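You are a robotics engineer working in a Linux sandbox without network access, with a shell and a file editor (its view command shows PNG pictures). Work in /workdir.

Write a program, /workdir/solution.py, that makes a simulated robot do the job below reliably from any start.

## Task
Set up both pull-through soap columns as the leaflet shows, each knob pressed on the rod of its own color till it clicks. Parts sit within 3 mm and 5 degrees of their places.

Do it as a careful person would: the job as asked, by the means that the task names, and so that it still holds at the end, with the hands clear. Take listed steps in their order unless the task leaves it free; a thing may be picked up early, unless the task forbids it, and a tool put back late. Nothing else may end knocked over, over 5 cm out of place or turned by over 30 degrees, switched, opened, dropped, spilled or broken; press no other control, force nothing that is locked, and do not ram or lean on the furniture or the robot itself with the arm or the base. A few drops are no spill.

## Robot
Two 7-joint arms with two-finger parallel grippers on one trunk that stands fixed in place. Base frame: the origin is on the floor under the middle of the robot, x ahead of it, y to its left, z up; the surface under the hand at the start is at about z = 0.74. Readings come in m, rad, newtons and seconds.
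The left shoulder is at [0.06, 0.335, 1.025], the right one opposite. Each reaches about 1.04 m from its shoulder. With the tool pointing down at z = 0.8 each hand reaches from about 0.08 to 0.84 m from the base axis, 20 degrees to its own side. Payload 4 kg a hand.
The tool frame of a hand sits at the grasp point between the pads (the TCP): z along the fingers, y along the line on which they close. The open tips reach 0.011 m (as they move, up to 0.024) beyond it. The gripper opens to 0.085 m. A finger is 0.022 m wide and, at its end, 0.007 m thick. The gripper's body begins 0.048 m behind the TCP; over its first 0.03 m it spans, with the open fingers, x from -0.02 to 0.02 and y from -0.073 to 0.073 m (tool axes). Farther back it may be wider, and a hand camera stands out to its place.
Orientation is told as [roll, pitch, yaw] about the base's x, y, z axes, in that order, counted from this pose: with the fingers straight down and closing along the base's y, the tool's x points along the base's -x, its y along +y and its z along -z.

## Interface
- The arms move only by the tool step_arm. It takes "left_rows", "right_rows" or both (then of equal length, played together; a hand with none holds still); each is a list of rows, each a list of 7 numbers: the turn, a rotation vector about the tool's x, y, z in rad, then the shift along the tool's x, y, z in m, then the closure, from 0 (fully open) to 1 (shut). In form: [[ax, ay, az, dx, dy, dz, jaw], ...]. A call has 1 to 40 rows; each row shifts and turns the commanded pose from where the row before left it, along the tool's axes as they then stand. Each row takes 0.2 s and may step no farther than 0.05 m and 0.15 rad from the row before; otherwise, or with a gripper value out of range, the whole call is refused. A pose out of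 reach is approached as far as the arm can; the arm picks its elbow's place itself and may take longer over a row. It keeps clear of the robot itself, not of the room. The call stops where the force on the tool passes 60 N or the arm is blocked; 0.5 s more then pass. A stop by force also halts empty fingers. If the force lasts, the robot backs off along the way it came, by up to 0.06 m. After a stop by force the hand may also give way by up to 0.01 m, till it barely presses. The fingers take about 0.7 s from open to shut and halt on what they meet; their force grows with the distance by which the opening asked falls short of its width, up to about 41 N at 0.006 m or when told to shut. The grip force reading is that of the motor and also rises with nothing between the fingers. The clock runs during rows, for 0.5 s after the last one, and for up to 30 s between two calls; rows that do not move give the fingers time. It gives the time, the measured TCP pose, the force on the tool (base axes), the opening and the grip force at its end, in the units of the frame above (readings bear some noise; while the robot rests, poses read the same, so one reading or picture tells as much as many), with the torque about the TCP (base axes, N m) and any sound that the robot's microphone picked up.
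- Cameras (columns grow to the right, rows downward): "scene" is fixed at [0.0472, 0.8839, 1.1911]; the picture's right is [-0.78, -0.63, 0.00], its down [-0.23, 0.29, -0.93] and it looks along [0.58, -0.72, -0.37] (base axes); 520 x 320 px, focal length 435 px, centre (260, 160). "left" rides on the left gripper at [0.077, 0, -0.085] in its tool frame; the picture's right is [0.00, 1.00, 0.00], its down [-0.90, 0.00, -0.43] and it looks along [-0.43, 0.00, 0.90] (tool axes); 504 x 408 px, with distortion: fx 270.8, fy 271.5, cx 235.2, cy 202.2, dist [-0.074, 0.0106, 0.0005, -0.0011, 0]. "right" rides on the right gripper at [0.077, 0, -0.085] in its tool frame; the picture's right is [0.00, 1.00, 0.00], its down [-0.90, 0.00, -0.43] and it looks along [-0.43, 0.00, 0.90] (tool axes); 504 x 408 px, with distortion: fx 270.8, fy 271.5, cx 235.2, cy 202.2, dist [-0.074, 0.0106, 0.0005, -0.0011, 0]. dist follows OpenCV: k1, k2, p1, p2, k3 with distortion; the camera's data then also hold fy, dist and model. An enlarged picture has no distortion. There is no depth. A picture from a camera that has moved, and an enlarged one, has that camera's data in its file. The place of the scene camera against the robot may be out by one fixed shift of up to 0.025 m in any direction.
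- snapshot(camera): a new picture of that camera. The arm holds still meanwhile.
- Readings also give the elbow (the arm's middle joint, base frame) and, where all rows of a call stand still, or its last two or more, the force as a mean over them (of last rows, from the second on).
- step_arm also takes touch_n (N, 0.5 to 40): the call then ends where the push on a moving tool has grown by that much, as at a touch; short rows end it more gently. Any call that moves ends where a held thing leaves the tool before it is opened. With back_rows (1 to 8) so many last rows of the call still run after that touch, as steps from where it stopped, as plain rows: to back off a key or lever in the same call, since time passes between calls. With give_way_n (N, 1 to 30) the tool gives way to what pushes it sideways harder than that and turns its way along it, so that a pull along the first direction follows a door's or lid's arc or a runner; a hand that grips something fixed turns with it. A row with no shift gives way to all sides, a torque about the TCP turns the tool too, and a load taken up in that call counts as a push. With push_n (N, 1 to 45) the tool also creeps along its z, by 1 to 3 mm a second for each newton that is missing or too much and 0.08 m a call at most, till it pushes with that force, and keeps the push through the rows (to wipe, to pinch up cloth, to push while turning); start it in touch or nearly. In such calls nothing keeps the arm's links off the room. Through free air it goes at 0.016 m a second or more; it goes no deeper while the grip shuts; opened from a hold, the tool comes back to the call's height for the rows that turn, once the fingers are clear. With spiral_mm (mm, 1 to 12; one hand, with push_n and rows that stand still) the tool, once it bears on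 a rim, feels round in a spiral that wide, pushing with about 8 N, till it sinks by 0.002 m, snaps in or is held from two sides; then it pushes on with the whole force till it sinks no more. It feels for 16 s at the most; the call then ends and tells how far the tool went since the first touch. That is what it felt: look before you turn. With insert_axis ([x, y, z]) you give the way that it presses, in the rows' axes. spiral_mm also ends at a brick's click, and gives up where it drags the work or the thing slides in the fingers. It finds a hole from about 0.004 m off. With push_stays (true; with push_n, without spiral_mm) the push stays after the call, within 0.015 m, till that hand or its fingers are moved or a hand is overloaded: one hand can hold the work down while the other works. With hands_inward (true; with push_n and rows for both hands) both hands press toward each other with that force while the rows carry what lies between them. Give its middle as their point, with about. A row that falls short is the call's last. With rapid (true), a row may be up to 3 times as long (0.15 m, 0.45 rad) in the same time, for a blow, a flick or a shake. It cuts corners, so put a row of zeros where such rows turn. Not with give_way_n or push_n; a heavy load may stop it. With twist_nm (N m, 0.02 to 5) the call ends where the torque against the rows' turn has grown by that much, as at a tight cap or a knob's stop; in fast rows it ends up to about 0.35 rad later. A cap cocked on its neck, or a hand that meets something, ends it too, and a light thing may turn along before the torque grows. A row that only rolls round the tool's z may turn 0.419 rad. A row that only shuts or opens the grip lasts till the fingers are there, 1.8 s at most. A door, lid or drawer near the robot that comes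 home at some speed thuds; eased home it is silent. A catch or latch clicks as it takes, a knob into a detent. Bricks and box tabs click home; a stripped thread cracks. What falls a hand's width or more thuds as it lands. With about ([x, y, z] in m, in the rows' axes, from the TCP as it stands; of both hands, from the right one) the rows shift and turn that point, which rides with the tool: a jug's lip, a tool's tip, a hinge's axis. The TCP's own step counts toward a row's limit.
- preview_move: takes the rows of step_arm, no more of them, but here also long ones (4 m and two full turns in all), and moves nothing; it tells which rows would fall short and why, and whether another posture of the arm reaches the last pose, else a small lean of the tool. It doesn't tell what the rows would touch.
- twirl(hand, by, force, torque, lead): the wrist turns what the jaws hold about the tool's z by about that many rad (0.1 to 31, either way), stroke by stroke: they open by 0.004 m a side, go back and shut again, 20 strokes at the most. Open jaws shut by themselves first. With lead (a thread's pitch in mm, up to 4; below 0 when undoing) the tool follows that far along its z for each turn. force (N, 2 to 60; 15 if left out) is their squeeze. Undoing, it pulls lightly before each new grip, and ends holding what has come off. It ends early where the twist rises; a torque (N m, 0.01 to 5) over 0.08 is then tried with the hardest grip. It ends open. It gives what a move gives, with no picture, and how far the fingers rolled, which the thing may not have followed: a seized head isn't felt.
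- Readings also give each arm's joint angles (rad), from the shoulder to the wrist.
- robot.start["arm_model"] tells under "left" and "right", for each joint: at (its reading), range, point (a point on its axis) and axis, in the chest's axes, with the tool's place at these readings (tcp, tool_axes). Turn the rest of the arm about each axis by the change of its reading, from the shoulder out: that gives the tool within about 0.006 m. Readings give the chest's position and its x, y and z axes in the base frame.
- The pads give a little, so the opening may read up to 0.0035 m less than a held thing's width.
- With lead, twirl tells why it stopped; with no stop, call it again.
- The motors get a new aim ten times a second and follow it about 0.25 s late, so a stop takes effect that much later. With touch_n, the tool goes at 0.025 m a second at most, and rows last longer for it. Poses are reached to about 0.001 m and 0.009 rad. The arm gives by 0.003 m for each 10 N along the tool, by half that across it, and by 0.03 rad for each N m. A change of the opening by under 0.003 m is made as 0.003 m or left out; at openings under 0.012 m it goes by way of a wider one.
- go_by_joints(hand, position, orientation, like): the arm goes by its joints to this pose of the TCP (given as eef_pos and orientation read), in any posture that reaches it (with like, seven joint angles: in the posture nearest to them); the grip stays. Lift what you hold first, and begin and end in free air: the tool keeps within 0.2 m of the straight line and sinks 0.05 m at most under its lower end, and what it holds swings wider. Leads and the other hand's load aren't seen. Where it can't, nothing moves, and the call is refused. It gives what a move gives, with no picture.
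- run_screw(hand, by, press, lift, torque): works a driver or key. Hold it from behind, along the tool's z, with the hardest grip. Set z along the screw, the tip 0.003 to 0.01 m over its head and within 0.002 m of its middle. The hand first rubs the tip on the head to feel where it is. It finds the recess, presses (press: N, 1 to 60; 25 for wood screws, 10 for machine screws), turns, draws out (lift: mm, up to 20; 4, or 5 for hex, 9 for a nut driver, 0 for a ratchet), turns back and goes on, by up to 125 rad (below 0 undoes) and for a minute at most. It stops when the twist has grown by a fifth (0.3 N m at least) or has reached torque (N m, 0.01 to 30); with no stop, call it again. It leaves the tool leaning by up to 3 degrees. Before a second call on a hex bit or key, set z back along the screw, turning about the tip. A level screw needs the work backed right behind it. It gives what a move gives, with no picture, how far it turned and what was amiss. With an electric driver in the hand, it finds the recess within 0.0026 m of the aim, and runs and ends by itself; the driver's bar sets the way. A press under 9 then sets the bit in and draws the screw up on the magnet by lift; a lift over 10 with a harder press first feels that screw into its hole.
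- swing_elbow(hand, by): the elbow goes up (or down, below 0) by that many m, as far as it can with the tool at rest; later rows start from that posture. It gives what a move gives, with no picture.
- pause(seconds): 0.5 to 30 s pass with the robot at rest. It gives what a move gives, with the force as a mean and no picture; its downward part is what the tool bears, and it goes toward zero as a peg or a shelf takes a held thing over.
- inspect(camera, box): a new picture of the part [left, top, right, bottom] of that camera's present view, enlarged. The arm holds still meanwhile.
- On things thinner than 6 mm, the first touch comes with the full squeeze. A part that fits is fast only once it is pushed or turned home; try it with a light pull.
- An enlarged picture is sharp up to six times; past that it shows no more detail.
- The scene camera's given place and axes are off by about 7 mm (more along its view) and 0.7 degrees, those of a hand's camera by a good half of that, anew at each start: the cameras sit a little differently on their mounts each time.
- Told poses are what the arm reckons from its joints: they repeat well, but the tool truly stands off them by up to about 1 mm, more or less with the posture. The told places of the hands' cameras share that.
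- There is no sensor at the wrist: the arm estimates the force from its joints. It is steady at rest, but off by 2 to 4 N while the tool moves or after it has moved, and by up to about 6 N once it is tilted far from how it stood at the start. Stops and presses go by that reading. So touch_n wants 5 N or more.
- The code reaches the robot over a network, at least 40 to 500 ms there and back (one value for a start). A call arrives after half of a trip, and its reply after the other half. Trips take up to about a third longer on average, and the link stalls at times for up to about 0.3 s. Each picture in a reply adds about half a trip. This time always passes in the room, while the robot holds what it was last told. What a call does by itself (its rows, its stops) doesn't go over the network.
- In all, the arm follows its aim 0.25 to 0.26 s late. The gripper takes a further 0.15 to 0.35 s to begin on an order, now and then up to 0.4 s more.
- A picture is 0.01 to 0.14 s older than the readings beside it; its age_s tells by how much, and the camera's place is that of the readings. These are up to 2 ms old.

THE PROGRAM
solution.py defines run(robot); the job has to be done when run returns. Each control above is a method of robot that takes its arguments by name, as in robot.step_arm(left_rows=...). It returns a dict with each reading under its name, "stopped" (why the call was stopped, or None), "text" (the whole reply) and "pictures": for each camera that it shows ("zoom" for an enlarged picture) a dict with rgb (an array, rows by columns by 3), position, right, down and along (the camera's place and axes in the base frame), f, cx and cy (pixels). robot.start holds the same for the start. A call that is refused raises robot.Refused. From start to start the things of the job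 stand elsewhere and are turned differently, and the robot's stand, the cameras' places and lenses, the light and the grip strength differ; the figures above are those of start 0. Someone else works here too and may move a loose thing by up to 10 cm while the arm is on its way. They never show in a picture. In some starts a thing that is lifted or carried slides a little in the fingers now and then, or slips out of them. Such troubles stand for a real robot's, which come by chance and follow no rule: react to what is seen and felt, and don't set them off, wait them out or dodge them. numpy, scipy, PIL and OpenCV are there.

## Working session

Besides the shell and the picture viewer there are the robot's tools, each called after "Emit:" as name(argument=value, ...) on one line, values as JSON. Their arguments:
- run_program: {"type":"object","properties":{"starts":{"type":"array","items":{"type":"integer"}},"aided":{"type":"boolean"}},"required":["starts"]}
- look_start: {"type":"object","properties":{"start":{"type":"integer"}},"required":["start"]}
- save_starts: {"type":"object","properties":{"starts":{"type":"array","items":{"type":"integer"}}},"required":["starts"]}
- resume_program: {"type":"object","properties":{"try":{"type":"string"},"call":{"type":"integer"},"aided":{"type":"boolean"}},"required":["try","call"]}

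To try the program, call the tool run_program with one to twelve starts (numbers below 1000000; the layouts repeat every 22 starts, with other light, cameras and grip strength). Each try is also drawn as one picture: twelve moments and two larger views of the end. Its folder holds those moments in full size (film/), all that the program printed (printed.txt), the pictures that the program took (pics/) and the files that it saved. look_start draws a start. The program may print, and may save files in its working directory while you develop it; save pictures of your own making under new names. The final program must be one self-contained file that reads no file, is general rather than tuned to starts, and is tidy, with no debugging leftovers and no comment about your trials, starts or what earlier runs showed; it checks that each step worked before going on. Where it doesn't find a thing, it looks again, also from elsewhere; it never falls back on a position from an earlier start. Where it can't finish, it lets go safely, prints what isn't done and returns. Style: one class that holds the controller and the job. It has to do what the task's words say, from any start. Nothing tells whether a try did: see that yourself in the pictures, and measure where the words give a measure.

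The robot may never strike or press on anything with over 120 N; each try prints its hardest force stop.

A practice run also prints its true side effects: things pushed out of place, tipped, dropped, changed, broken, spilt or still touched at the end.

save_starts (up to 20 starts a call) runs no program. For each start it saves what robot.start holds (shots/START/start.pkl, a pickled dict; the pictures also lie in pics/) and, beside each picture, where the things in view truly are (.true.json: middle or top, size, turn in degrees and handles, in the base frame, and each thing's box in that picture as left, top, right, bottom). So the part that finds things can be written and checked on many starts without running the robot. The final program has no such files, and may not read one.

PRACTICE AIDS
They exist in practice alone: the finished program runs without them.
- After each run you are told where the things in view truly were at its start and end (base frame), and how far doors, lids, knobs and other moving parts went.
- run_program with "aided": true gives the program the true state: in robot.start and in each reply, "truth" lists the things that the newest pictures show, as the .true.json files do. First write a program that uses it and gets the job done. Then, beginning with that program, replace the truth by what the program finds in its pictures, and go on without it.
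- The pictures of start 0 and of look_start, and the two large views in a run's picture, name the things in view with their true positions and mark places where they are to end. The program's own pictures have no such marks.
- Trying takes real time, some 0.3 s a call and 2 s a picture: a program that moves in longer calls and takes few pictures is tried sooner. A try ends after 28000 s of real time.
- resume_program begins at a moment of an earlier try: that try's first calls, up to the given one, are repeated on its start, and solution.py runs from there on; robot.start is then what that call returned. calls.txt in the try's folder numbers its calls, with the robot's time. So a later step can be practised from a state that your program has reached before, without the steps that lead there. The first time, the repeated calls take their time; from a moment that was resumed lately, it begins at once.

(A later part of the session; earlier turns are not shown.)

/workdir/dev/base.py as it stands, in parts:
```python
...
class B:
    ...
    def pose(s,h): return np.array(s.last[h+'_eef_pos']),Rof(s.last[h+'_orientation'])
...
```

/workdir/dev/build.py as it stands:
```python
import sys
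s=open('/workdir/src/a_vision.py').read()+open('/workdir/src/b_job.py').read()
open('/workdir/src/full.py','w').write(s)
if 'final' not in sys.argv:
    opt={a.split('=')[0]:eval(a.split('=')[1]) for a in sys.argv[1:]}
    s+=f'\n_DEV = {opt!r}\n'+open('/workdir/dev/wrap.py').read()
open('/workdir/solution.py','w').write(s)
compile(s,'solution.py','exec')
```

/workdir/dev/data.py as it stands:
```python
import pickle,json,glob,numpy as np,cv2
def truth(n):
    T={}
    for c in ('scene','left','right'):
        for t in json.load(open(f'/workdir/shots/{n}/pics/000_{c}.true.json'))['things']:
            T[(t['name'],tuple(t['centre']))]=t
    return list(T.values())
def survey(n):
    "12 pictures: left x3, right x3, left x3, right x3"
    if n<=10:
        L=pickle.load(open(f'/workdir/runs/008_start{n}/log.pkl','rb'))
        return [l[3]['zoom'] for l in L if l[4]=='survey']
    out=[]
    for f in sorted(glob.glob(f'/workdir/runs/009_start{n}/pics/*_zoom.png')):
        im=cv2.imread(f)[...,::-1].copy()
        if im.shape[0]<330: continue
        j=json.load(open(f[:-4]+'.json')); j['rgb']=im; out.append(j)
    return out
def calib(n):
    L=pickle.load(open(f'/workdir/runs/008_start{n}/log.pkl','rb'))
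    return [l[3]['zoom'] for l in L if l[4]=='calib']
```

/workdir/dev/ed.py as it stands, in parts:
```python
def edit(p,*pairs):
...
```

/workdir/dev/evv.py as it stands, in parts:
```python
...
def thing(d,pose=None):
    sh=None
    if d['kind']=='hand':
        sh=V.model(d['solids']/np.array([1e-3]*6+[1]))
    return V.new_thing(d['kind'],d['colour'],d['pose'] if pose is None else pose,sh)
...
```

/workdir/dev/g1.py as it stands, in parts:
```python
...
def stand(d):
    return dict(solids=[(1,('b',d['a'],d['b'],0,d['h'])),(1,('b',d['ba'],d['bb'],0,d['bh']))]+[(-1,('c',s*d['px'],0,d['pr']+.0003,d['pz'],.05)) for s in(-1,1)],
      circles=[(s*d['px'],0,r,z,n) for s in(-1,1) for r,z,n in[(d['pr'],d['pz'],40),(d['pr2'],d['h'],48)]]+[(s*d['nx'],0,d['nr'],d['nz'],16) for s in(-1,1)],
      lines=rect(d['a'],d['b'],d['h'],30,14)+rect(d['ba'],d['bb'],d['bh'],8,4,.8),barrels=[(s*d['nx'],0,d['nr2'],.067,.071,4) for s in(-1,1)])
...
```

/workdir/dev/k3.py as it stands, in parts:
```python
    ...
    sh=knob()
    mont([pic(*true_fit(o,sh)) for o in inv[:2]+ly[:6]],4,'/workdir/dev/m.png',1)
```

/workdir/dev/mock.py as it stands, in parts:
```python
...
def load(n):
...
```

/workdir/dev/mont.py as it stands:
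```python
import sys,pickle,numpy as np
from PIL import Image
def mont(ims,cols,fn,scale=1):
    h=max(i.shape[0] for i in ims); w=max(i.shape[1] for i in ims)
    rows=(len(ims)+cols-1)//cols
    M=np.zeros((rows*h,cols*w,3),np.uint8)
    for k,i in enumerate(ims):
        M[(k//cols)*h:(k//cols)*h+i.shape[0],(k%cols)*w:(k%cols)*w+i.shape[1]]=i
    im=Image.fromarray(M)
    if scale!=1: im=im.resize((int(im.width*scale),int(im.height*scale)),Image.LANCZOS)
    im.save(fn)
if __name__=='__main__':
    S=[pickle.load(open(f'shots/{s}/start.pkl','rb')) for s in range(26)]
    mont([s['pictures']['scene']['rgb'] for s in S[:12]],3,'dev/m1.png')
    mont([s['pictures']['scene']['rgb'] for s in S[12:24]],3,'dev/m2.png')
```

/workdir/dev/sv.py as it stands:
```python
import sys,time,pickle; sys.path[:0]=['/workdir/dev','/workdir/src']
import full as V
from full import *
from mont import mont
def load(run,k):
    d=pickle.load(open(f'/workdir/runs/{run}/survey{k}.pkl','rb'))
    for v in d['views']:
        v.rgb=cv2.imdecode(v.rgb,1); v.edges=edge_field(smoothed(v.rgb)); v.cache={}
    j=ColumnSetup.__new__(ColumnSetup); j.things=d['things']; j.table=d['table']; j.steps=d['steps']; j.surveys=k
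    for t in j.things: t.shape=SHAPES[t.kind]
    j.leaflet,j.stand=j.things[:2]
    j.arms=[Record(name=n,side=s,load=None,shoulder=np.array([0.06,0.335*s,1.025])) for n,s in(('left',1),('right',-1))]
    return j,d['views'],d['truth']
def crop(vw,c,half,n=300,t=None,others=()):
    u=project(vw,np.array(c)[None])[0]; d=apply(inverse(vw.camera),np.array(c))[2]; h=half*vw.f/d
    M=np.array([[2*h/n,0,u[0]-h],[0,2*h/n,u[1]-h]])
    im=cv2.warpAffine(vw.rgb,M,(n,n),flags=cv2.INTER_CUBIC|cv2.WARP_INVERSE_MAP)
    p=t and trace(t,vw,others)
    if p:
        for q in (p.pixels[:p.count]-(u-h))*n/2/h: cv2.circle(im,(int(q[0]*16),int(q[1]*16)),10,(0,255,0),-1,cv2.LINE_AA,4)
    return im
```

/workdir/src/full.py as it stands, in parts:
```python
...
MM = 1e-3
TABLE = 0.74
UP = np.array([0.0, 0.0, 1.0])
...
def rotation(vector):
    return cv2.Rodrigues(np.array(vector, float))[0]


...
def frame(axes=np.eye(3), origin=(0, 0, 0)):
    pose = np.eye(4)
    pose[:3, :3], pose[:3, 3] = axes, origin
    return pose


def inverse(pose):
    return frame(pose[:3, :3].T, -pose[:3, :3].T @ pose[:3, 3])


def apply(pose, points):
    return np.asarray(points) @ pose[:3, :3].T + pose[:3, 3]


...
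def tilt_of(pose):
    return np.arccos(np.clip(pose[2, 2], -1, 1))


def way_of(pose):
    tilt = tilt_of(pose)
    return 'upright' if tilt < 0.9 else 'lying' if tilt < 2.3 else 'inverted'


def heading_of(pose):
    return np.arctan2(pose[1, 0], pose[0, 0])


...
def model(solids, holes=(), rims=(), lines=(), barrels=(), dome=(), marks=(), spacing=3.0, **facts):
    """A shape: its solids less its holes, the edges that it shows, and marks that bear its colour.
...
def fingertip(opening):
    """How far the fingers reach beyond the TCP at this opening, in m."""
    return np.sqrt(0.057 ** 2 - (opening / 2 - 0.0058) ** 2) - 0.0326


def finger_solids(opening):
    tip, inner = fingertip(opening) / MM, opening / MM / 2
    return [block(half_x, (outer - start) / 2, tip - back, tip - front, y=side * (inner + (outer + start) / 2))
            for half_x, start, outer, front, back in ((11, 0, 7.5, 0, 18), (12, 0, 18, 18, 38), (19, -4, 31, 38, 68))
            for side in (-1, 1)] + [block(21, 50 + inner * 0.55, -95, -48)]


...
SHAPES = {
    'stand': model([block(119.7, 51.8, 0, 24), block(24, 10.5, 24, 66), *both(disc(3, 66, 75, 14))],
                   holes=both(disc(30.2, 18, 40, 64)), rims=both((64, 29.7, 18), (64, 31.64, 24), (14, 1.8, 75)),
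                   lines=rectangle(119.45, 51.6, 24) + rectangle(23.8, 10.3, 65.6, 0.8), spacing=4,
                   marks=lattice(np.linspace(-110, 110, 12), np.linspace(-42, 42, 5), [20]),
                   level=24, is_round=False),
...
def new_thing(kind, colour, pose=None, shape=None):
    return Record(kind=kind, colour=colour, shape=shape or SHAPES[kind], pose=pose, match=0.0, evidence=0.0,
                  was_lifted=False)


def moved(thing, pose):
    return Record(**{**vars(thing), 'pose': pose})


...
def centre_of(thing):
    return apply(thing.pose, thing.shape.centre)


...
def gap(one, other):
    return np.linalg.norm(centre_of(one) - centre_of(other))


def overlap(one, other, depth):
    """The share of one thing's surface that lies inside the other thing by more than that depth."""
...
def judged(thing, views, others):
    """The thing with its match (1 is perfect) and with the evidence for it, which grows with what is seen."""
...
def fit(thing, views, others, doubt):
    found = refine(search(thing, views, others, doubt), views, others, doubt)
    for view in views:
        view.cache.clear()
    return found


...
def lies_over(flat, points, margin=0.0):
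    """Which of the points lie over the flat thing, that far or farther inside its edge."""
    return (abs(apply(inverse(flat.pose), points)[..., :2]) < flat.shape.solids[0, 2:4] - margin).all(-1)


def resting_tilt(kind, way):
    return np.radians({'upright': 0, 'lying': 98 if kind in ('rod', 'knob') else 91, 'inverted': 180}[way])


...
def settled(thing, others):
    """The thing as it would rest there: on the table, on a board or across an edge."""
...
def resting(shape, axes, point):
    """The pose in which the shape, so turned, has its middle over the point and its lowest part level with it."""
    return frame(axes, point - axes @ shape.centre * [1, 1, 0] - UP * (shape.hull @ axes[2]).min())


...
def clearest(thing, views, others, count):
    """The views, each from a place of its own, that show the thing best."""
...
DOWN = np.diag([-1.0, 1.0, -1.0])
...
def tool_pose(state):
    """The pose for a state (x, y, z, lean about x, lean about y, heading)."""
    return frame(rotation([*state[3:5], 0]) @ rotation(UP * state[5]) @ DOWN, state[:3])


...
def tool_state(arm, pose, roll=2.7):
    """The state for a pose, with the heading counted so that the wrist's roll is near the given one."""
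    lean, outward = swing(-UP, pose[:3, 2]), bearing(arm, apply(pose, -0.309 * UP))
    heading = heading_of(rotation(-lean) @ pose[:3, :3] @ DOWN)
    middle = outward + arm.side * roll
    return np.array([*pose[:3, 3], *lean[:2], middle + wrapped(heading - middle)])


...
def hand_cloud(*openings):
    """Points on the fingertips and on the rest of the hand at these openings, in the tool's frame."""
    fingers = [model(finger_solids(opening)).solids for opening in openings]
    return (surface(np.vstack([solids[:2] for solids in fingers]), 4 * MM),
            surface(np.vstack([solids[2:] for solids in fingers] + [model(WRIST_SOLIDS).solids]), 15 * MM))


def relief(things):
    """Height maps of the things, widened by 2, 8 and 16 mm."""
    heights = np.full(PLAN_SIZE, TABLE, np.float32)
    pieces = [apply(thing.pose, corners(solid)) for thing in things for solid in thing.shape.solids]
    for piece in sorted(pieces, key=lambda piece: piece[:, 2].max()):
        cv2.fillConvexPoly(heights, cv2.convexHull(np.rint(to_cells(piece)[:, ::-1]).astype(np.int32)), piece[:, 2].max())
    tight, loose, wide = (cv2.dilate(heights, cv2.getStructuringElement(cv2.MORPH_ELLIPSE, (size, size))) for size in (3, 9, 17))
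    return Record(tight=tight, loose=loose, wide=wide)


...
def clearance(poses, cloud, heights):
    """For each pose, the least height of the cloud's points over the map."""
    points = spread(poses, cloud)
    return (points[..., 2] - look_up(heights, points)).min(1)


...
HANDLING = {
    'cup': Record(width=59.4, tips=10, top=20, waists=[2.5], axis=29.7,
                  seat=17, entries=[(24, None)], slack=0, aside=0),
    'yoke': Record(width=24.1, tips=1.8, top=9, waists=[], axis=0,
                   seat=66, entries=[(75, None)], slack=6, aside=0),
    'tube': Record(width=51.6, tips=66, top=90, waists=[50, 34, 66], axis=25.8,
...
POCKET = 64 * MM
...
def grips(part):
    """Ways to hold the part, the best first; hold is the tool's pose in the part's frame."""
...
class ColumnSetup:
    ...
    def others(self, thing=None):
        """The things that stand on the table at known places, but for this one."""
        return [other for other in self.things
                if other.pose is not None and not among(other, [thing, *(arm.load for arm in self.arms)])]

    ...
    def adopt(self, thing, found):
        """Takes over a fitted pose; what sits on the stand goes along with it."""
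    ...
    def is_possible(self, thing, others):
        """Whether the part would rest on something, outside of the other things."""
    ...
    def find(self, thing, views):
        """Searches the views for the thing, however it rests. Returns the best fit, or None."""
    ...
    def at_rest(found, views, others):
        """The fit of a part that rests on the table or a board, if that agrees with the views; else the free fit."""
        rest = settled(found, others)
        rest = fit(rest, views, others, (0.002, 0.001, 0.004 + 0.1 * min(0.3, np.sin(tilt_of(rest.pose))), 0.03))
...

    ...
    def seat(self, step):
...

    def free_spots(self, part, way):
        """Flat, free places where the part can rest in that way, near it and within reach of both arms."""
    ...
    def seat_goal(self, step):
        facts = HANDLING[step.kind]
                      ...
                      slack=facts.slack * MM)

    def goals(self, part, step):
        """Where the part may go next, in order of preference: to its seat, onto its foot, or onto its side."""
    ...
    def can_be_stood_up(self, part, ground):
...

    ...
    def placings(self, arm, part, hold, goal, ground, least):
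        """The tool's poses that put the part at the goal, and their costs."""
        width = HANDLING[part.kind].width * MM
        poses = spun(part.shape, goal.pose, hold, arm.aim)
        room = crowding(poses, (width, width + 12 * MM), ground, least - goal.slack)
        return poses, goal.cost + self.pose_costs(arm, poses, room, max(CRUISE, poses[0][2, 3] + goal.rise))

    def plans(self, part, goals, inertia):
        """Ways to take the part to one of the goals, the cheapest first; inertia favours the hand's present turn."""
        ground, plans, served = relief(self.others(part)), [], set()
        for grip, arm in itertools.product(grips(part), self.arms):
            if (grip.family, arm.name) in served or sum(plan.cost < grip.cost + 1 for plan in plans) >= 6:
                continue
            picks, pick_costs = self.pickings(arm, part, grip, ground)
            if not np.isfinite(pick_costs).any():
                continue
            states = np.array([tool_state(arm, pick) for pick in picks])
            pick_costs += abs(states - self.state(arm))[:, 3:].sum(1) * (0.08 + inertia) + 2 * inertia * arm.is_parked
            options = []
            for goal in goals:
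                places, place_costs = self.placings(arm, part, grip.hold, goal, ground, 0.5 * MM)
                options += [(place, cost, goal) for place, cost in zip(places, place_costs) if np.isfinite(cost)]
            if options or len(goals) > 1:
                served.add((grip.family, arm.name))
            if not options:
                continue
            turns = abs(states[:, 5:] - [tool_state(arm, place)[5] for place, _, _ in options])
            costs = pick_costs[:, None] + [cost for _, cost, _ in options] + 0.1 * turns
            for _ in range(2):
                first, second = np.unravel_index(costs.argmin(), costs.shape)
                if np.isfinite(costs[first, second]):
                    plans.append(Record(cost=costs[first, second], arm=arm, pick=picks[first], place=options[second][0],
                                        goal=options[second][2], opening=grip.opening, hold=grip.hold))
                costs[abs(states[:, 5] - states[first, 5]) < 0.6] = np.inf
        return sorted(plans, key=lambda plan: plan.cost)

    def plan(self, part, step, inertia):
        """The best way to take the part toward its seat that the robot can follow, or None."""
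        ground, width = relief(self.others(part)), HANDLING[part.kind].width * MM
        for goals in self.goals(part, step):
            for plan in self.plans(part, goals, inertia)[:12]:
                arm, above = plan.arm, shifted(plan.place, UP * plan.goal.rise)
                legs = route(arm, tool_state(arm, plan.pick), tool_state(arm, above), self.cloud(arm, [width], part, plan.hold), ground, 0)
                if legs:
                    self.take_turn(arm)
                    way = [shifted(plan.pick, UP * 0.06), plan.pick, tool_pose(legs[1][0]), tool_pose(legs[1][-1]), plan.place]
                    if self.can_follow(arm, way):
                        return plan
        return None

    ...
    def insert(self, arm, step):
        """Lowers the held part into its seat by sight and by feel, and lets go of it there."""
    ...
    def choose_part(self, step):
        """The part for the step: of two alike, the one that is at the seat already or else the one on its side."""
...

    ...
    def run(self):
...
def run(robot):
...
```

```bash
cd /workdir && cp -r src dev/src_v4 && cat dev/mock.py && cat > /tmp/e1.py <<'EOF'
import sys; sys.path.insert(0,'/workdir/dev')
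from ed import edit
edit('a',
("PARTS = ('cup', 'yoke', 'tube', 'rod', 'guide', 'knob')\n", "PARTS = ('cup', 'yoke', 'tube', 'rod', 'guide', 'knob')\nPOCKET = 64 * MM  # from the stand's middle to that of a pocket\n"),
('''"""The height of the table, of a board or of a board's ring under each point."""''', '''"""The height of the table, a board, a board's ring or the stand's foot under each point."""'''),
('''            floor[abs(np.linalg.norm((points - thing.pose[:3, 3])[:, :2], axis=1) - 0.026) < 0.003] += 6 * MM
''','''            floor[abs(np.linalg.norm((points - thing.pose[:3, 3])[:, :2], axis=1) - 0.026) < 0.003] += 6 * MM
        elif thing.kind == 'stand':
            x, y, _ = apply(inverse(thing.pose), points).T
            floor += lies_over(thing, points, 2 * MM) * np.where(np.hypot(abs(x) - POCKET, y) < 0.032, 18, 24) * MM
'''),
('''"""The thing as it would rest there: on the table, on a board or across an edge."""''','''"""The thing as it would rest there, on one level or across an edge."""'''),
("foot[:, 2].min() + 7 * MM]", "foot[:, 2].min() + 25 * MM]"),
)
edit('b',
("ATTEMPTS = 12\nPOCKET = 64 * MM\n","ATTEMPTS = 12\n"),
('''def spun(shape, pose, hold, tool):''','''@functools.lru_cache
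def pinches(kind, way):
    """Makeshift grips from above, the best first, that serve only to take a part out of a tight place."""
    shape, options = SHAPES[kind], []
    reach = max(6, shape.centre[2] / MM - 16) if way == 'lying' else 6
    turns = [0] if way != 'lying' else range(0, 360, 30 if kind == 'knob' else 180)
    for turn, lean, offset, depth, room in itertools.product(np.radians(turns), (0, 0.4, -0.4, 0.8, -0.8),
                                                             np.linspace(-reach, reach, 3 + 2 * int(reach / 10)), (7, 3), (17, 9)):
        level, opening = rotation([0, resting_tilt(kind, way), 0]) @ rotation(UP * turn) @ DOWN, (HANDLING[kind].width + room) * MM
        axes = level @ rotation([0, lean, 0])
        hold = frame(axes, shape.centre + level[:, 0] * offset * MM + axes[:, 2] * (depth * MM - fingertip(HANDLING[kind].width * MM)))
        if not overlap(new_thing(kind, None, np.eye(4)), new_thing('hand', None, hold, model(finger_solids(opening))), -MM):
            cost = abs(lean) + 0.5 * abs(offset) / reach + 0.3 * abs(np.sin(2 * turn)) + 0.4 * (depth < 5) + 0.7 * (room < 10)
            options.append(Record(cost=cost, hold=hold, opening=opening, family=(turn, lean, offset)))
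    return sorted(options, key=lambda option: option.cost)


def spun(shape, pose, hold, tool):'''),
('''        return -4.5 < self.opening(arm) / MM - HANDLING[part.kind].width < 2.5
''','''        return abs(self.opening(arm) / MM + 1 - HANDLING[part.kind].width) < (6.5 if part.kind == 'knob' else 3.5)
'''),
('''    def goals(self, part, step):''','''    def can_be_stood_up(''','''    def moves(self, part, step):
        """Grips and goals for the part, in order of preference: to its seat, onto its foot, onto its side, or just clear."""
        way = way_of(part.pose)
        if way == 'upright':
            yield grips(part), [self.seat_goal(step)]
        if way != 'inverted':
            yield grips(part), self.free_spots(part, 'upright')
        if way != 'upright':
            ground = relief(self.others(part))
            yield grips(part), [goal for goal in self.free_spots(part, 'lying') if self.can_be_stood_up(moved(part, goal.pose), ground)]
        yield pinches(part.kind, way), self.free_spots(part, way)

'''),
('''    def plans(self, part, goals, inertia):''','''    def plans(self, part, options, goals, inertia):'''),
('''        for grip, arm in itertools.product(grips(part), self.arms):''','''        for grip, arm in itertools.product(options, self.arms):'''),
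('''            options = []
            for goal in goals:
                places, place_costs = self.placings(arm, part, grip.hold, goal, ground, 0.5 * MM)
                options += [(place, cost, goal) for place, cost in zip(places, place_costs) if np.isfinite(cost)]
            if options or len(goals) > 1:
                served.add((grip.family, arm.name))
            if not options:
                continue
            turns = abs(states[:, 5:] - [tool_state(arm, place)[5] for place, _, _ in options])
            costs = pick_costs[:, None] + [cost for _, cost, _ in options] + 0.1 * turns
''','''            ends = []
            for goal in goals:
                places, place_costs = self.placings(arm, part, grip.hold, goal, ground, 0.5 * MM)
                ends += [(place, cost, goal) for place, cost in zip(places, place_costs) if np.isfinite(cost)]
            if ends or len(goals) > 1:
                served.add((grip.family, arm.name))
            if not ends:
                continue
            turns = abs(states[:, 5:] - [tool_state(arm, place)[5] for place, _, _ in ends])
            costs = pick_costs[:, None] + [cost for _, cost, _ in ends] + 0.1 * turns
'''),
('''place=options[second][0],
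                                        goal=options[second][2],''','''place=ends[second][0],
                                        goal=ends[second][2],'''),
('''        for goals in self.goals(part, step):
            for plan in self.plans(part, goals, inertia)[:12]:''','''        for options, goals in self.moves(part, step):
            for plan in self.plans(part, options, goals, inertia)[:12]:'''),
)
EOF
python /tmp/e1.py && python dev/build.py && cat dev/ed.py
```

```text
import sys,time,pickle; sys.path[:0]=['/workdir/dev','/workdir/src']
import full as S
from full import *
from data import truth
class Mock:
    class Refused(Exception): pass
    def __init__(s,n):
        s.start=pickle.load(open(f'/workdir/shots/{n}/start.pkl','rb')); s.r=dict(s.start); s.job=None; s.t=0; s.floor=None
    def step_arm(s,touch_n=None,**k):
        (key,rows),=k.items(); h=key[:-5]; arm=[a for a in s.job.arms if a.name==h][0]; T=s.job.tool(arm); assert 0<len(rows)<=40,len(rows)
        for r in rows:
            assert np.linalg.norm(r[:3])<=.15 and np.linalg.norm(r[3:6])<=.05 and 0<=r[6]<=1,r
            T=T@frame(rotation(r[:3]),r[3:6]); s.worst=max(getattr(s,'worst',0),np.linalg.norm(apply(T,-.309*UP)-arm.shoulder))
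        s.t+=.2*len(rows)+.6
        roll=arm.side*(tool_state(arm,T)[5]-bearing(arm,apply(T,-.309*UP)))
        w=.085*(1-rows[-1][6])
        if w==0: w=s.width
        s.r.update({h+'_eef_pos':T[:3,3],h+'_orientation':Rotation.from_matrix(T[:3,:3]@DOWN).as_euler('xyz'),h+'_width':w,h+'_joint angles':[0]*6+[2.9-roll],'stopped':None,'text':'click'})
        return s.r
    def preview_move(s,**k):
        (key,rows),=k.items(); assert 0<len(rows)<=40,len(rows); return {'text':'every row is in reach'}
    def pause(s,**k): return s.r
    def go_by_joints(s,**k): return s.r
class J(ColumnSetup):
    def look(s,*a,**k): return None
    def locate(s,*a): pass
    def survey(s): raise SystemExit('survey')
    def is_yoke_level(s,*a): return True
    def locate_stand(s,*a): pass
    def measure_load(s,*a): pass
    def entries(s,arm,step): return [apply(s.stand.pose,[step.pocket*POCKET,0,h*MM]) for h,_ in HANDLING[step.kind].entries]
    def sits_in_place(s,arm,step): step.part.pose=s.seat(step); return True
    def fetch(s,part,step):
        s.robot.width=HANDLING[part.kind].width*MM; a=super().fetch(part,step); p=s.last
        s.msg+=f" {part.kind[0]}{a.name[0].upper()}{np.degrees(tilt_of(p.hold@frame(DOWN))):.0f}{'' if p.goal.step else '*'}/{p.cost:.1f}"; return a
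    def plan(s,*a): s.last=super().plan(*a); return s.last
def load(n):
    r=Mock(n); j=J(r); r.job=j; j.msg=f'{n}'; j.surveys=1
    W,j.table=pickle.load(open('/workdir/dev/worlds.pkl','rb'))[n]; j.is_stale=False
    for w in W:
        w=Record(**{**vars(new_thing(*w[:3])),'match':w[3]})
        t=[t for t in j.things if t.kind==w.kind and t.pose is None and (t.colour==w.colour)]
        if not t: continue
        if n==11 and w.kind=='tube' and w.match<.3: w.pose=frame(origin=np.array([q for q in truth(n) if 'tube' in q['name'] and q['centre'][1]<0][0]['centre'])-[0,0,.045])
        if w.kind=='knob' and w.colour=='pink' and n in(15,16): w.pose=frame(rotation(UP*(1.5 if n==15 else -.3))@rotation([0,1.66,0])); w.pose[:3,3]=np.array([q for q in truth(n) if 'pink knob' in q['name']][0]['centre'])-w.pose[:3,2]*.011
        if w.kind in PARTS and way_of(w.pose)=='lying': w=settled(w,[b for b in j.others() if b.kind=='board'])
        if w.kind=='yoke': w=settled(w,[b for b in j.others() if b.kind=='board'])
        j.adopt(t[0],w)
    return r,j
if __name__=='__main__':
  for n in map(int,sys.argv[1:]):
    r,j=load(n); t=time.time()
    try: j.run()
    except SystemExit: pass
    print(j.msg,f'sim {r.t:.0f} cpu {time.time()-t:.0f} reach {r.worst:.3f}',flush=True)
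def edit(p,*pairs):
    p={'a':'/workdir/src/a_vision.py','b':'/workdir/src/b_job.py','w':'/workdir/dev/wrap.py'}.get(p,p); s=open(p).read()
    for q in pairs:
        if len(q)==3:
            i=s.index(q[0]); j=s.index(q[1],i); s=s[:i]+q[2]+s[j:]
        else:
            assert s.count(q[0])==1,(s.count(q[0]),q[0]); s=s.replace(*q)
    open(p,'w').write(s)
```

```bash
cd /workdir && cat > dev/t12.py <<'EOF'
"random fallen poses close to or on the stand, planner only"
import sys,io,contextlib; sys.path[:0]=['/workdir/dev','/workdir/src']
from mock import *
K=[('tube','lying'),('rod','lying'),('knob','lying'),('knob','inverted'),('knob','upright'),('cup','inverted'),('guide','inverted'),('guide','upright'),('rod','lying'),('knob','lying')]
def case(seed):
    g=np.random.default_rng(seed); n=seed%22; r,j=load(n)
    kind,way=K[seed%len(K)]
    k=g.choice([i for i,s in enumerate(j.steps) if s.kind==kind])
    for s in j.steps[:k]: s.part=j.choose_part(s); s.part.pose=j.seat(s); s.done=True
    step=j.steps[k]; p=j.choose_part(step); oth=j.others(p)
    near=[o for o in oth if o.kind not in('board','ring')]
    while True:
        pt=apply(j.stand.pose,[g.uniform(-.17,.17),g.uniform(-.11,.11),0]); pt[2]=TABLE
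        q=moved(p,resting(p.shape,rotation(UP*g.uniform(0,7))@rotation([0,resting_tilt(kind,way),0]),pt))
        if not any(overlap(q,o,-6*MM)>0 for o in [j.stand]): continue
        q=settled(q,oth)
        if any(overlap(q,o,.5*MM)>0 for o in near if gap(q,o)<.3) or abs(tilt_of(q.pose)-resting_tilt(kind,way))>.33: continue
        break
    j.adopt(p,q); j.steps=j.steps[:k+1]
    return r,j,p,step,kind,way
if __name__=='__main__':
  for seed in range(int(sys.argv[1]),int(sys.argv[2])):
    r,j,p,step,kind,way=case(seed); t=time.time(); out=io.StringIO(); rel=inverse(j.stand.pose)@p.pose
    with contextlib.redirect_stdout(out):
        try: j.run()
        except SystemExit: pass
    print(seed,kind,way,(apply(rel,p.shape.centre)*1e3).round().astype(int),rel[:3,2].round(1),j.msg[2:],'OK' if step.done else 'FAIL '+out.getvalue()[:30],f'{time.time()-t:.0f}s',flush=True)
EOF
export OMP_NUM_THREADS=1; (timeout 550 python dev/t12.py 0 30 > /tmp/a.txt 2>&1 & timeout 550 python dev/t12.py 30 60 > /tmp/b.txt 2>&1; wait); cat /tmp/a.txt /tmp/b.txt
```

```text
0 tube lying [ -78 -101   27] [-0.1  1.   0. ] tL66*/2.6 tL0/0.0 OK 3s
1 rod lying [ 99 -43  28] [0.9 0.5 0. ] rL75*/2.0 rL66*/1.7 rR0/0.5 OK 11s
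2 knob lying [-69  69  13] [ 0.8 -0.5 -0.1] kL109*/2.4 kR58*/1.7 kR0/0.6 OK 9s
3 knob inverted [-89  66  10] [-0.  0. -1.] kR157*/3.0 kR140*/1.3 kR58*/1.2 kR0/0.6 OK 12s
4 knob upright [137  -5  10] [ 0. -0.  1.] kR22/3.0 OK 3s
5 cup inverted [105   3  34] [-0.  0. -1.] cL148*/1.5 cR58*/1.1 cL0/0.0 OK 5s
6 guide inverted [-64  84   7] [ 0. -0. -1.] gL140*/1.4 gL58*/1.1 gL0/0.0 OK 5s
7 guide upright [-68  82   7] [ 0. -0.  1.] gL0/1.5 OK 2s
8 rod lying [125 -24  27] [-0.5  0.9  0.1] rL98*/1.4 rR50*/2.1 rR0/0.3 OK 10s
9 knob lying [-63  45  37] [-0.3  0.9 -0. ] kL59*/4.1 kR58*/1.8 kL0/0.6 OK 9s
10 tube lying [  99 -100   27] [-0.8 -0.6 -0. ]  tR58*/1.2 tL0/0.0 OK 5s
11 rod lying [ 17 105  28] [ 0.3 -0.9 -0. ]  rR90*/1.0 rR66*/1.2 rR0/0.0 OK 9s
12 knob lying [-106   37   37] [ 0.1 -1.   0. ]  kR109*/2.9 kR58*/1.7 kL0/0.6 OK 10s
13 knob inverted [121  68  10] [-0.  0. -1.]  kL140*/1.5 kL58*/1.1 kL0/0.6 OK 5s
14 knob upright [-47  45  35] [-0. -0.  1.]  kR22/3.0 OK 2s
15 cup inverted [107 -34  34] [-0. -0. -1.]  cL148*/1.5 cL58*/1.2 cL0/0.0 OK 4s
16 guide inverted [-107   43   31] [ 0.  0. -1.]  gR130*/1.5 gR58*/1.1 gR12/1.3 OK 6s
17 guide upright [-48  80   7] [ 0. -0.  1.]  gR12/1.2 OK 2s
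18 rod lying [-64  52  28] [-0.8 -0.6  0.1]  FAIL Mishap: no hand can take the r 4s
19 knob lying [-64  48  37] [-0.8  0.6  0. ]  kR75*/3.3 kR90*/0.4 kR58*/1.3 kL0/0.0 OK 10s
20 tube lying [165  43  27] [-0.7  0.7 -0. ]  tL90*/2.2 tL58*/1.6 tL0/0.0 OK 9s
21 rod lying [-130   99   28] [-0.5  0.8 -0.3]  rR58*/1.4 rR0/0.0 OK 4s
22 knob lying [73 49 37] [ 0.5 -0.8 -0. ] kL118*/2.9 kR58*/1.1 kL0/0.6 OK 10s
23 knob inverted [-96  48  34] [-0.  0. -1.] kR140*/1.4 kR58*/1.6 kR0/0.6 OK 5s
24 knob upright [-110   31   35] [ 0. -0.  1.] kL12/2.3 OK 2s
25 cup inverted [ 98 -83  10] [-0.  0. -1.] cL148*/1.9 cR58*/1.1 cR0/0.0 OK 5s
26 guide inverted [-116   44   31] [-0.  0. -1.] gR130*/1.5 gR58*/1.1 gR0/0.0 OK 4s
27 guide upright [-63 -83   7] [ 0. -0.  1.] gR0/0.9 OK 3s
28 rod lying [131  58  13] [-0.1 -1.  -0.1] rL90*/1.6 rL66*/1.2 rL0/0.0 OK 7s
29 knob lying [98 26 36] [-0.5 -0.9 -0. ] kL118*/3.6 kL58*/1.6 kL0/0.6 OK 9s
30 tube lying [130 -76  27] [-1.  -0.1 -0. ] tL90*/2.4 tL66*/1.2 tL0/0.0 OK 9s
31 rod lying [-109  102   25] [-0.3  0.9 -0.3] rR66*/1.3 rR0/0.0 OK 4s
32 knob lying [ 25 -27  37] [-0.1  1.  -0.1]  FAIL Mishap: no hand can take the k 5s
33 knob inverted [ 30 -31  34] [ 0.  0. -1.]  FAIL Mishap: no hand can take the k 5s
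34 knob upright [136   5  11] [0. 0. 1.]  kL30/3.1 OK 3s
35 cup inverted [-10 -85  10] [-0.  0. -1.]  cR180*/0.3 cL140*/1.2 cL58*/1.0 cL0/0.0 OK 14s
36 guide inverted [148 -62   8] [ 0.  0. -1.]  gL130*/1.6 gL58*/1.2 gL0/0.0 OK 5s
37 guide upright [-147  -68   12] [0.1 0.2 1. ]  gR12/1.1 OK 1s
38 rod lying [114   5  28] [-0.1  1.   0. ]  rR52*/3.8 rL58*/1.3 rR12/1.3 OK 13s
39 knob lying [90 35 37] [ 0.2 -1.  -0. ]  kR118*/3.7 kL66*/1.8 kL0/0.6 OK 9s
40 tube lying [109  98  27] [ 0.8 -0.6 -0. ]  tR66*/3.1 tL0/0.0 OK 4s
41 rod lying [79 79 25] [ 0.8 -0.6  0. ]  rR90*/1.1 rR66*/1.2 rL0/0.0 OK 9s
42 knob lying [110 -12  37] [0.7 0.7 0. ]  kL86*/2.7 kR58*/1.7 kR0/0.6 OK 9s
43 knob inverted [  2 -43  34] [ 0.  0. -1.]  kL130*/1.6 kR58*/1.2 kR0/0.6 OK 5s
44 knob upright [-103  -70   10] [ 0. -0.  1.]  FAIL Mishap: no hand can take the k 7s
45 cup inverted [-134  -82   10] [-0.  0. -1.] cR148*/2.9 cR50*/1.1 cR0/0.0 OK 5s
46 guide inverted [-151   51    8] [-0.  0. -1.] gL148*/2.1 gL58*/1.2 gL0/0.0 OK 5s
47 guide upright [ 17 -85   7] [ 0. -0.  1.] gR0/0.9 OK 1s
48 rod lying [10 60 26] [ 0.9 -0.3  0.1]  FAIL Mishap: no hand can take the r 3s
49 knob lying [14 26 37] [ 0.1  1.  -0.1]  FAIL Mishap: no hand can take the k 4s
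50 tube lying [  62 -102   27] [-0.8  0.6  0. ] tL90*/1.4 tL66*/1.1 tL0/0.0 OK 9s
51 rod lying [-90 -95  25] [-0.4 -0.9 -0.3] rL98*/1.6 rR66*/1.1 rR0/0.0 OK 10s
52 knob lying [135  -6  13] [ 1.  -0.2 -0.1] kL58*/2.3 kL0/0.6 OK 3s
53 knob inverted [-134   37   10] [-0. -0. -1.] kL130*/2.5 kL58*/1.1 kL0/0.8 OK 6s
54 knob upright [-9 47 34] [0. 0. 1.]  kR22/1.9 OK 2s
55 cup inverted [93 21 34] [ 0.  0. -1.]  cR140*/1.3 cR50*/1.1 cL0/0.0 OK 4s
56 guide inverted [148 -29   8] [-0. -0. -1.]  gL130*/1.6 gL58*/1.2 gL0/0.0 OK 6s
57 guide upright [-22  82   7] [ 0. -0.  1.]  gR12/0.8 OK 2s
58 rod lying [-100    5   28] [-0.4 -0.9 -0. ]  FAIL Mishap: no hand can take the r 4s
59 knob lying [-25  45  37] [ 0.9  0.5 -0. ]  kL78*/2.9 kL66*/1.8 kL0/1.1 OK 9s
```

```bash
cd /workdir && cat > /tmp/e2.py <<'EOF'
import sys; sys.path.insert(0,'/workdir/dev')
from ed import edit
edit('b',
('''@functools.lru_cache
def pinches(kind, way):''','''def spun(shape''','''@functools.lru_cache
def pinches(kind, way):
    """Makeshift grips from above, the best first, that serve only to take a part out of a tight place."""
    part, width, options = new_thing(kind, None, np.eye(4)), HANDLING[kind].width * MM, []
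    is_long = way == 'lying' and kind in ('tube', 'rod')
    offsets = np.linspace(-1, 1, 11) * (part.shape.centre[2] - 12 * MM) if is_long else (0, -6 * MM, 6 * MM)
    turns = np.radians(range(0, 360, 30 if kind == 'knob' else 180) if way == 'lying' else [0])
    for turn, lean, offset, depth, room in itertools.product(turns, (0, 0.4, -0.4, 0.8, -0.8), offsets, (7, 2.5), (17, 9)):
        level = rotation([0, resting_tilt(kind, way), 0]) @ rotation(UP * turn) @ DOWN
        axes, corner = level @ rotation([0, lean, 0]), 11 * abs(np.tan(lean)) * is_long
        hold = frame(axes, part.shape.centre + level[:, 0] * offset + axes[:, 2] * ((depth - corner) * MM - fingertip(width)))
        if not overlap(part, new_thing('hand', None, hold, model(finger_solids(width + room * MM))), -MM):
            cost = abs(lean) + 0.5 * abs(offset) / max(offsets) + 0.3 * abs(np.sin(2 * turn)) + 0.4 * (depth < 5) + 0.7 * (room < 10)
            options.append(Record(cost=cost, hold=hold, opening=width + room * MM, family=(turn, lean, offset)))
    return sorted(options, key=lambda option: option.cost)


'''))
EOF
python /tmp/e2.py && python dev/build.py && export OMP_NUM_THREADS=1; for s in 18 44 48 58 1 2 38; do python dev/t12.py $s $((s+1)); done; cat > /tmp/t.py <<'EOF'
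import sys; sys.path[:0]=['/workdir/dev','/workdir/src']
from sv import *
for run,k,kind,col in (('017_start5',5,'rod','pink'),('017_start20',3,'knob','pink')):
    j,views,tr=load(run,k)
    p=[t for t in j.things if t.kind==kind and t.colour==col][0]; p.was_lifted=True
    f=j.find(p,views) if p.pose is None else p
    j.adopt(p,f); o=j.others(p); r=j.at_rest(p,clearest(p,views,o,3),o); j.adopt(p,r)
    print(run,r.match,centre_of(r).round(4),np.degrees(tilt_of(r.pose)),[t['centre'] for t in tr if col in t['name'] and kind in t['name']], j.is_possible(r,o))
    for a in j.arms: a.aim=tool_pose([.45,.3*a.side,1,0,0,0.5*a.side]); a.is_parked=False
    j.readings={'left_joint angles':[0]*6+[2.],'right_joint angles':[0]*6+[2.]}
    st=[s for s in j.steps if not s.done][0]
    for opts,goals in j.moves(p,st):
        pl=j.plans(p,opts,goals,0); print(len(opts),len(goals),[(round(q.cost,1),q.arm.name) for q in pl[:3]])
EOF
python /tmp/t.py
```

```text
18 rod lying [-64  52  28] [-0.8 -0.6  0.1]  rR98*/1.8 rR66*/1.5 rL0/0.0 OK 15s
44 knob upright [-103  -70   10] [ 0. -0.  1.]  FAIL Mishap: no hand can take the k 6s
48 rod lying [10 60 26] [ 0.9 -0.3  0.1]  FAIL Mishap: no hand can take the r 4s
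58 rod lying [-100    5   28] [-0.4 -0.9 -0. ]  FAIL Mishap: no hand can take the r 4s
1 rod lying [ 99 -43  28] [0.9 0.5 0. ] rL75*/1.6 rL66*/1.7 rR0/0.5 OK 11s
2 knob lying [-69  69  13] [ 0.8 -0.5 -0.1] kL109*/2.4 kR58*/1.7 kR0/0.6 OK 10s
38 rod lying [114   5  28] [-0.1  1.   0. ]  rL75*/2.5 rL66*/1.6 rR12/1.3 OK 12s
017_start5 0.6167930504661698 [0.5327 0.0618 0.7649] 91.63867325508063 [[0.53, 0.061, 0.768]] False
144 6 []
144 9 []
354 18 []
017_start20 0.7470579598912883 [ 0.484  -0.3378  0.7539] 18.316495836873397 [[0.484, -0.34, 0.755]] True
42 1 []
42 6 [(np.float64(0.5), 'right'), (np.float64(0.6), 'right'), (np.float64(1.1), 'right')]
60 6 [(np.float64(0.5), 'right'), (np.float64(0.6), 'right'), (np.float64(1.0), 'right')]
```

```bash
cd /workdir && export OMP_NUM_THREADS=1; cat > /tmp/t.py <<'EOF'
import sys; sys.path[:0]=['/workdir/dev','/workdir/src']
from sv import *
j,views,tr=load('017_start5',5)
p=[t for t in j.things if t.kind=='rod' and t.colour=='pink'][0]; p.was_lifted=True
print(p.pose)
f=j.find(p,views) if p.pose is None else p
o=j.others(p)
def sh(n,r): print(n,round(r.match,2),round(r.evidence),(r.pose[:3,3]*1e3).round(1),(centre_of(r)*1e3).round(1),np.degrees(tilt_of(r.pose)).round(1))
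sh('find',f); s=settled(f,o); sh('settled',s); vs=clearest(f,views,o,3)
r=fit(s,vs,o,(0.002,0.001,0.034,0.03)); sh('rest',r)
print([ (v.f.__round__(),v.camera[:3,3].round(2)) for v in vs], j.stand.pose.round(3))
ims=[crop(v,centre_of(r),0.08,380,r,o) for v in vs]
cv2.imwrite('/workdir/dev/m.png',np.hstack(ims)[...,::-1])
EOF
python /tmp/t.py
```

```text
None
find 0.62 140 [531.9 122.6 765.9] [527.7  60.3 768.7] 87.5
settled 0.62 140 [531.9 122.6 768.4] [529.4  60.2 768. ] 90.3
rest 0.62 102 [535.8 124.2 766.7] [532.7  61.8 764.9] 91.6
[(452, array([0.51, 0.2 , 1.11])), (447, array([ 0.31, -0.2 ,  1.11])), (452, array([0.31, 0.2 , 1.11]))] [[ 0.055 -0.998  0.     0.573]
 [ 0.998  0.055 -0.    -0.023]
 [ 0.     0.     1.     0.74 ]
 [ 0.     0.     0.     1.   ]]
```

View /workdir/dev/m.png

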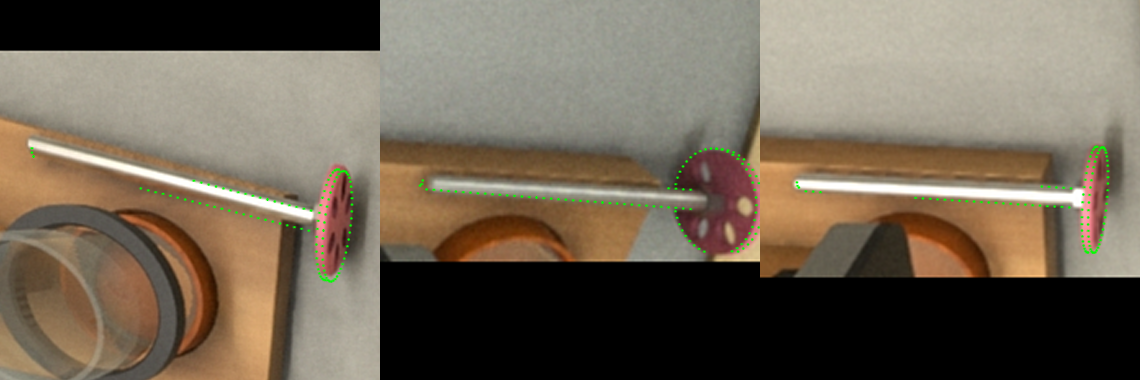

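```bash
cd /workdir && export OMP_NUM_THREADS=1; cat > /tmp/e3.py <<'EOF'
import sys; sys.path.insert(0,'/workdir/dev')
from ed import edit
edit('b',
('''        """The fit of a part that rests on the table or a board, if that agrees with the views; else the free fit."""''',
'''        """The fit of the part as it would rest there, if that agrees with the views; else the free fit."""'''),
('''        return rest if rest.match > found.match - 0.08''','''        if any(overlap(rest, other, 1.5 * MM) > 0.02 for other in others if other.kind == 'stand'):
            rest = judged(settled(rest, others), views, others)
        return rest if rest.match > found.match - 0.08'''))
EOF
python /tmp/e3.py; python dev/build.py; cat > /tmp/t.py <<'EOF'
import sys; sys.path[:0]=['/workdir/dev','/workdir/src']
from sv import *
for run,k,kind,col in (('017_start5',5,'rod','pink'),('017_start5',6,'rod','pink'),('017_start5',10,'rod','pink'),('017_start20',4,'knob','pink')):
    j,views,tr=load(run,k)
    p=[t for t in j.things if t.kind==kind and t.colour==col][0]; p.was_lifted=True
    f=j.find(p,views) if p.pose is None else p
    j.adopt(p,f); o=j.others(p); r=j.at_rest(p,clearest(p,views,o,3),o); j.adopt(p,r)
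    print(run,f.match,r.match,centre_of(r).round(4),np.degrees(tilt_of(r.pose)),[t['centre'] for t in tr if col in t['name'] and kind in t['name']], j.is_possible(r,o))
    for a in j.arms: a.aim=tool_pose([.45,.3*a.side,1,0,0,0.5*a.side]); a.is_parked=False
    j.readings={'left_joint angles':[0]*6+[2.],'right_joint angles':[0]*6+[2.]}
    st=[s for s in j.steps if not s.done][0]
    for opts,goals in j.moves(p,st):
        pl=j.plans(p,opts,goals,0); print(len(opts),len(goals),[(round(float(q.cost),1),q.arm.name) for q in pl[:3]])
EOF
python /tmp/t.py; cat > /tmp/t2.py <<'EOF'
import sys; sys.path[:0]=['/workdir/dev','/workdir/src']
from t12 import *
for s in (44,58):
    r,j,p,step,kind,way=case(s); print(s,centre_of(p).round(3),[(o.kind,round(gap(o,p),3)) for o in j.others(p) if gap(o,p)<.15], np.degrees(heading_of(j.stand.pose)).round())
    ground=relief(j.others(p)); n=[0,0]
    for g in pinches(kind,way):
        poses=spun(p.shape,p.pose,g.hold,j.arms[0].aim); op=(HANDLING[kind].width*MM,g.opening)
        tips,rest=hand_cloud(*op); a=clearance(poses,tips,ground.tight)>MM; b=clearance(poses,rest,ground.loose)>3*MM
        n[0]+=a.sum(); n[1]+=(a&b).sum()
    print(n)
EOF
python /tmp/t2.py
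```

```text
017_start5 0.6188043455691865 0.6382565694947127 [0.5323 0.0618 0.768 ] 90.00000000004879 [[0.53, 0.061, 0.768]] True
144 6 []
144 9 []
354 18 []
017_start5 0.6596861390109456 0.6372051555013574 [0.5323 0.0606 0.7696] 88.57797948388502 [[0.53, 0.061, 0.768]] True
144 6 []
144 9 []
354 18 []
017_start5 0.650105560565678 0.6495673822382579 [0.5285 0.0616 0.7684] 89.09827848252667 [[0.53, 0.061, 0.768]] True
144 6 []
144 9 []
354 18 []
017_start20 0.5295980002062154 0.6954441708897762 [0.5231 0.0033 0.7535] 100.34286204566709 [[0.525, 0.002, 0.752]] True
48 6 []
48 7 []
720 18 [(2.8, 'left'), (3.4, 'right'), (3.7, 'right')]
44 [ 0.679 -0.026  0.75 ] [('stand', np.float64(0.128)), ('cup', np.float64(0.082)), ('yoke', np.float64(0.138)), ('rod', np.float64(0.109)), ('guide', np.float64(0.13)), ('tube', np.float64(0.098))] 93.0
[np.int64(52), np.int64(12)]
58 [ 0.6   -0.103  0.768] [('stand', np.float64(0.1)), ('cup', np.float64(0.036)), ('yoke', np.float64(0.108)), ('rod', np.float64(0.066)), ('tube', np.float64(0.052))] 115.0
[np.int64(68), np.int64(4)]
```

```bash
cd /workdir && export OMP_NUM_THREADS=1; cat > /tmp/e4.py <<'EOF'
import sys; sys.path.insert(0,'/workdir/dev')
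from ed import edit
edit('b',
('''def relief(things):
    """Height maps of the things, widened by 2, 8 and 16 mm."""''','''def relief(things, berth=8):
    """Height maps of the things, widened by 2 mm, by the hand's berth and by 16 mm."""'''),
("for size in (3, 9, 17))","for size in (3, berth + 1, 17))"),
('''    def moves(self, part, step):''','''    def can_be_stood_up(''','''    def moves(self, part, step):
        """Grips, goals and maps for the part's next move, by preference: to its seat, its foot, its side, or just clear."""
        way, ground = way_of(part.pose), relief(self.others(part))
        if way == 'upright':
            yield grips(part), [self.seat_goal(step)], ground
        if way != 'inverted':
            yield grips(part), self.free_spots(part, 'upright'), ground
        if way != 'upright':
            spots = [goal for goal in self.free_spots(part, 'lying') if self.can_be_stood_up(moved(part, goal.pose), ground)]
            yield grips(part), spots, ground
        yield pinches(part.kind, way), self.free_spots(part, way), relief(self.others(part), berth=4)

'''),
('''    def plans(self, part, options, goals, inertia):''','''    def plans(self, part, options, goals, ground, inertia):'''),
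('''        ground, plans, served = relief(self.others(part)), [], set()
''','''        plans, served = [], set()
'''),
('''        ground, width = relief(self.others(part)), HANDLING[part.kind].width * MM
        for options, goals in self.moves(part, step):
            for plan in self.plans(part, options, goals, inertia)[:12]:''','''        width = HANDLING[part.kind].width * MM
        for options, goals, ground in self.moves(part, step):
            for plan in self.plans(part, options, goals, ground, inertia)[:12]:'''),
("(part.shape.centre[2] - 12 * MM) if is_long","(part.shape.centre[2] - 15 * MM) if is_long"),
)
EOF
python /tmp/e4.py; python dev/build.py; sed -i 's/for opts,goals in j.moves/for opts,goals,gr in j.moves/; s/j.plans(p,opts,goals,0)/j.plans(p,opts,goals,gr,0)/' /tmp/t.py; python /tmp/t.py & for s in 32 33 44 48 49 58; do python dev/t12.py $s $((s+1)); done; wait
```

```text
32 knob lying [ 25 -27  37] [-0.1  1.  -0.1]  FAIL Mishap: no hand can take the k 5s
33 knob inverted [ 30 -31  34] [ 0.  0. -1.]  FAIL Mishap: no hand can take the k 5s
44 knob upright [-103  -70   10] [ 0. -0.  1.]  FAIL Mishap: no hand can take the k 6s
48 rod lying [10 60 26] [ 0.9 -0.3  0.1]  FAIL Mishap: no hand can take the r 4s
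49 knob lying [14 26 37] [ 0.1  1.  -0.1]  FAIL Mishap: no hand can take the k 4s
58 rod lying [-100    5   28] [-0.4 -0.9 -0. ]  FAIL Mishap: no hand can take the r 4s
017_start5 0.6188043455691865 0.6382565694947127 [0.5323 0.0618 0.768 ] 90.00000000004879 [[0.53, 0.061, 0.768]] True
144 6 []
144 9 []
362 18 []
017_start5 0.6596861390109456 0.6372051555013574 [0.5323 0.0606 0.7696] 88.57797948388502 [[0.53, 0.061, 0.768]] True
144 6 []
144 9 []
362 18 []
017_start5 0.650105560565678 0.6495673822382579 [0.5285 0.0616 0.7684] 89.09827848252667 [[0.53, 0.061, 0.768]] True
144 6 []
144 9 []
362 18 []
017_start20 0.5295980002062154 0.6954441708897762 [0.5231 0.0033 0.7535] 100.34286204566709 [[0.525, 0.002, 0.752]] True
48 6 []
48 7 []
720 18 [(2.2, 'left'), (2.8, 'left'), (2.8, 'right')]
```

```bash
cd /workdir && export OMP_NUM_THREADS=1; cat > /tmp/t3.py <<'EOF'
import sys; sys.path[:0]=['/workdir/dev','/workdir/src']
from sv import *
j,views,tr=load('017_start5',10)
p=[t for t in j.things if t.kind=='rod' and t.colour=='pink'][0]
print(p.pose)
p.pose=frame(rotation(UP*np.radians(-93))@rotation([0,np.pi/2,0]),[.5335,.124,.768])
ground=relief(j.others(p),4)
for a in j.arms: a.aim=tool_pose([.45,.3*a.side,1,0,0,0.5*a.side]); a.is_parked=False
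for g in pinches('rod','lying'):
    if abs(g.family[1])>.5 or g.family[0]>1: continue
    pose=spun(p.shape,p.pose,g.hold,j.arms[0].aim)[0]; op=(.008,g.opening)
    tips,rest=hand_cloud(*op); a=clearance([pose],tips,ground.tight)[0]; b=clearance([pose],rest,ground.loose)[0]
    if a>-.002 and b>-.03: print(np.round(g.family,3),g.opening,pose[:3,3].round(3),round(a*1e3,1),round(b*1e3,1))
EOF
python /tmp/t3.py
```

```text
None
[ 0.     0.4   -0.009] 0.017 [0.531 0.085 0.789] -1.1 -24.6
```

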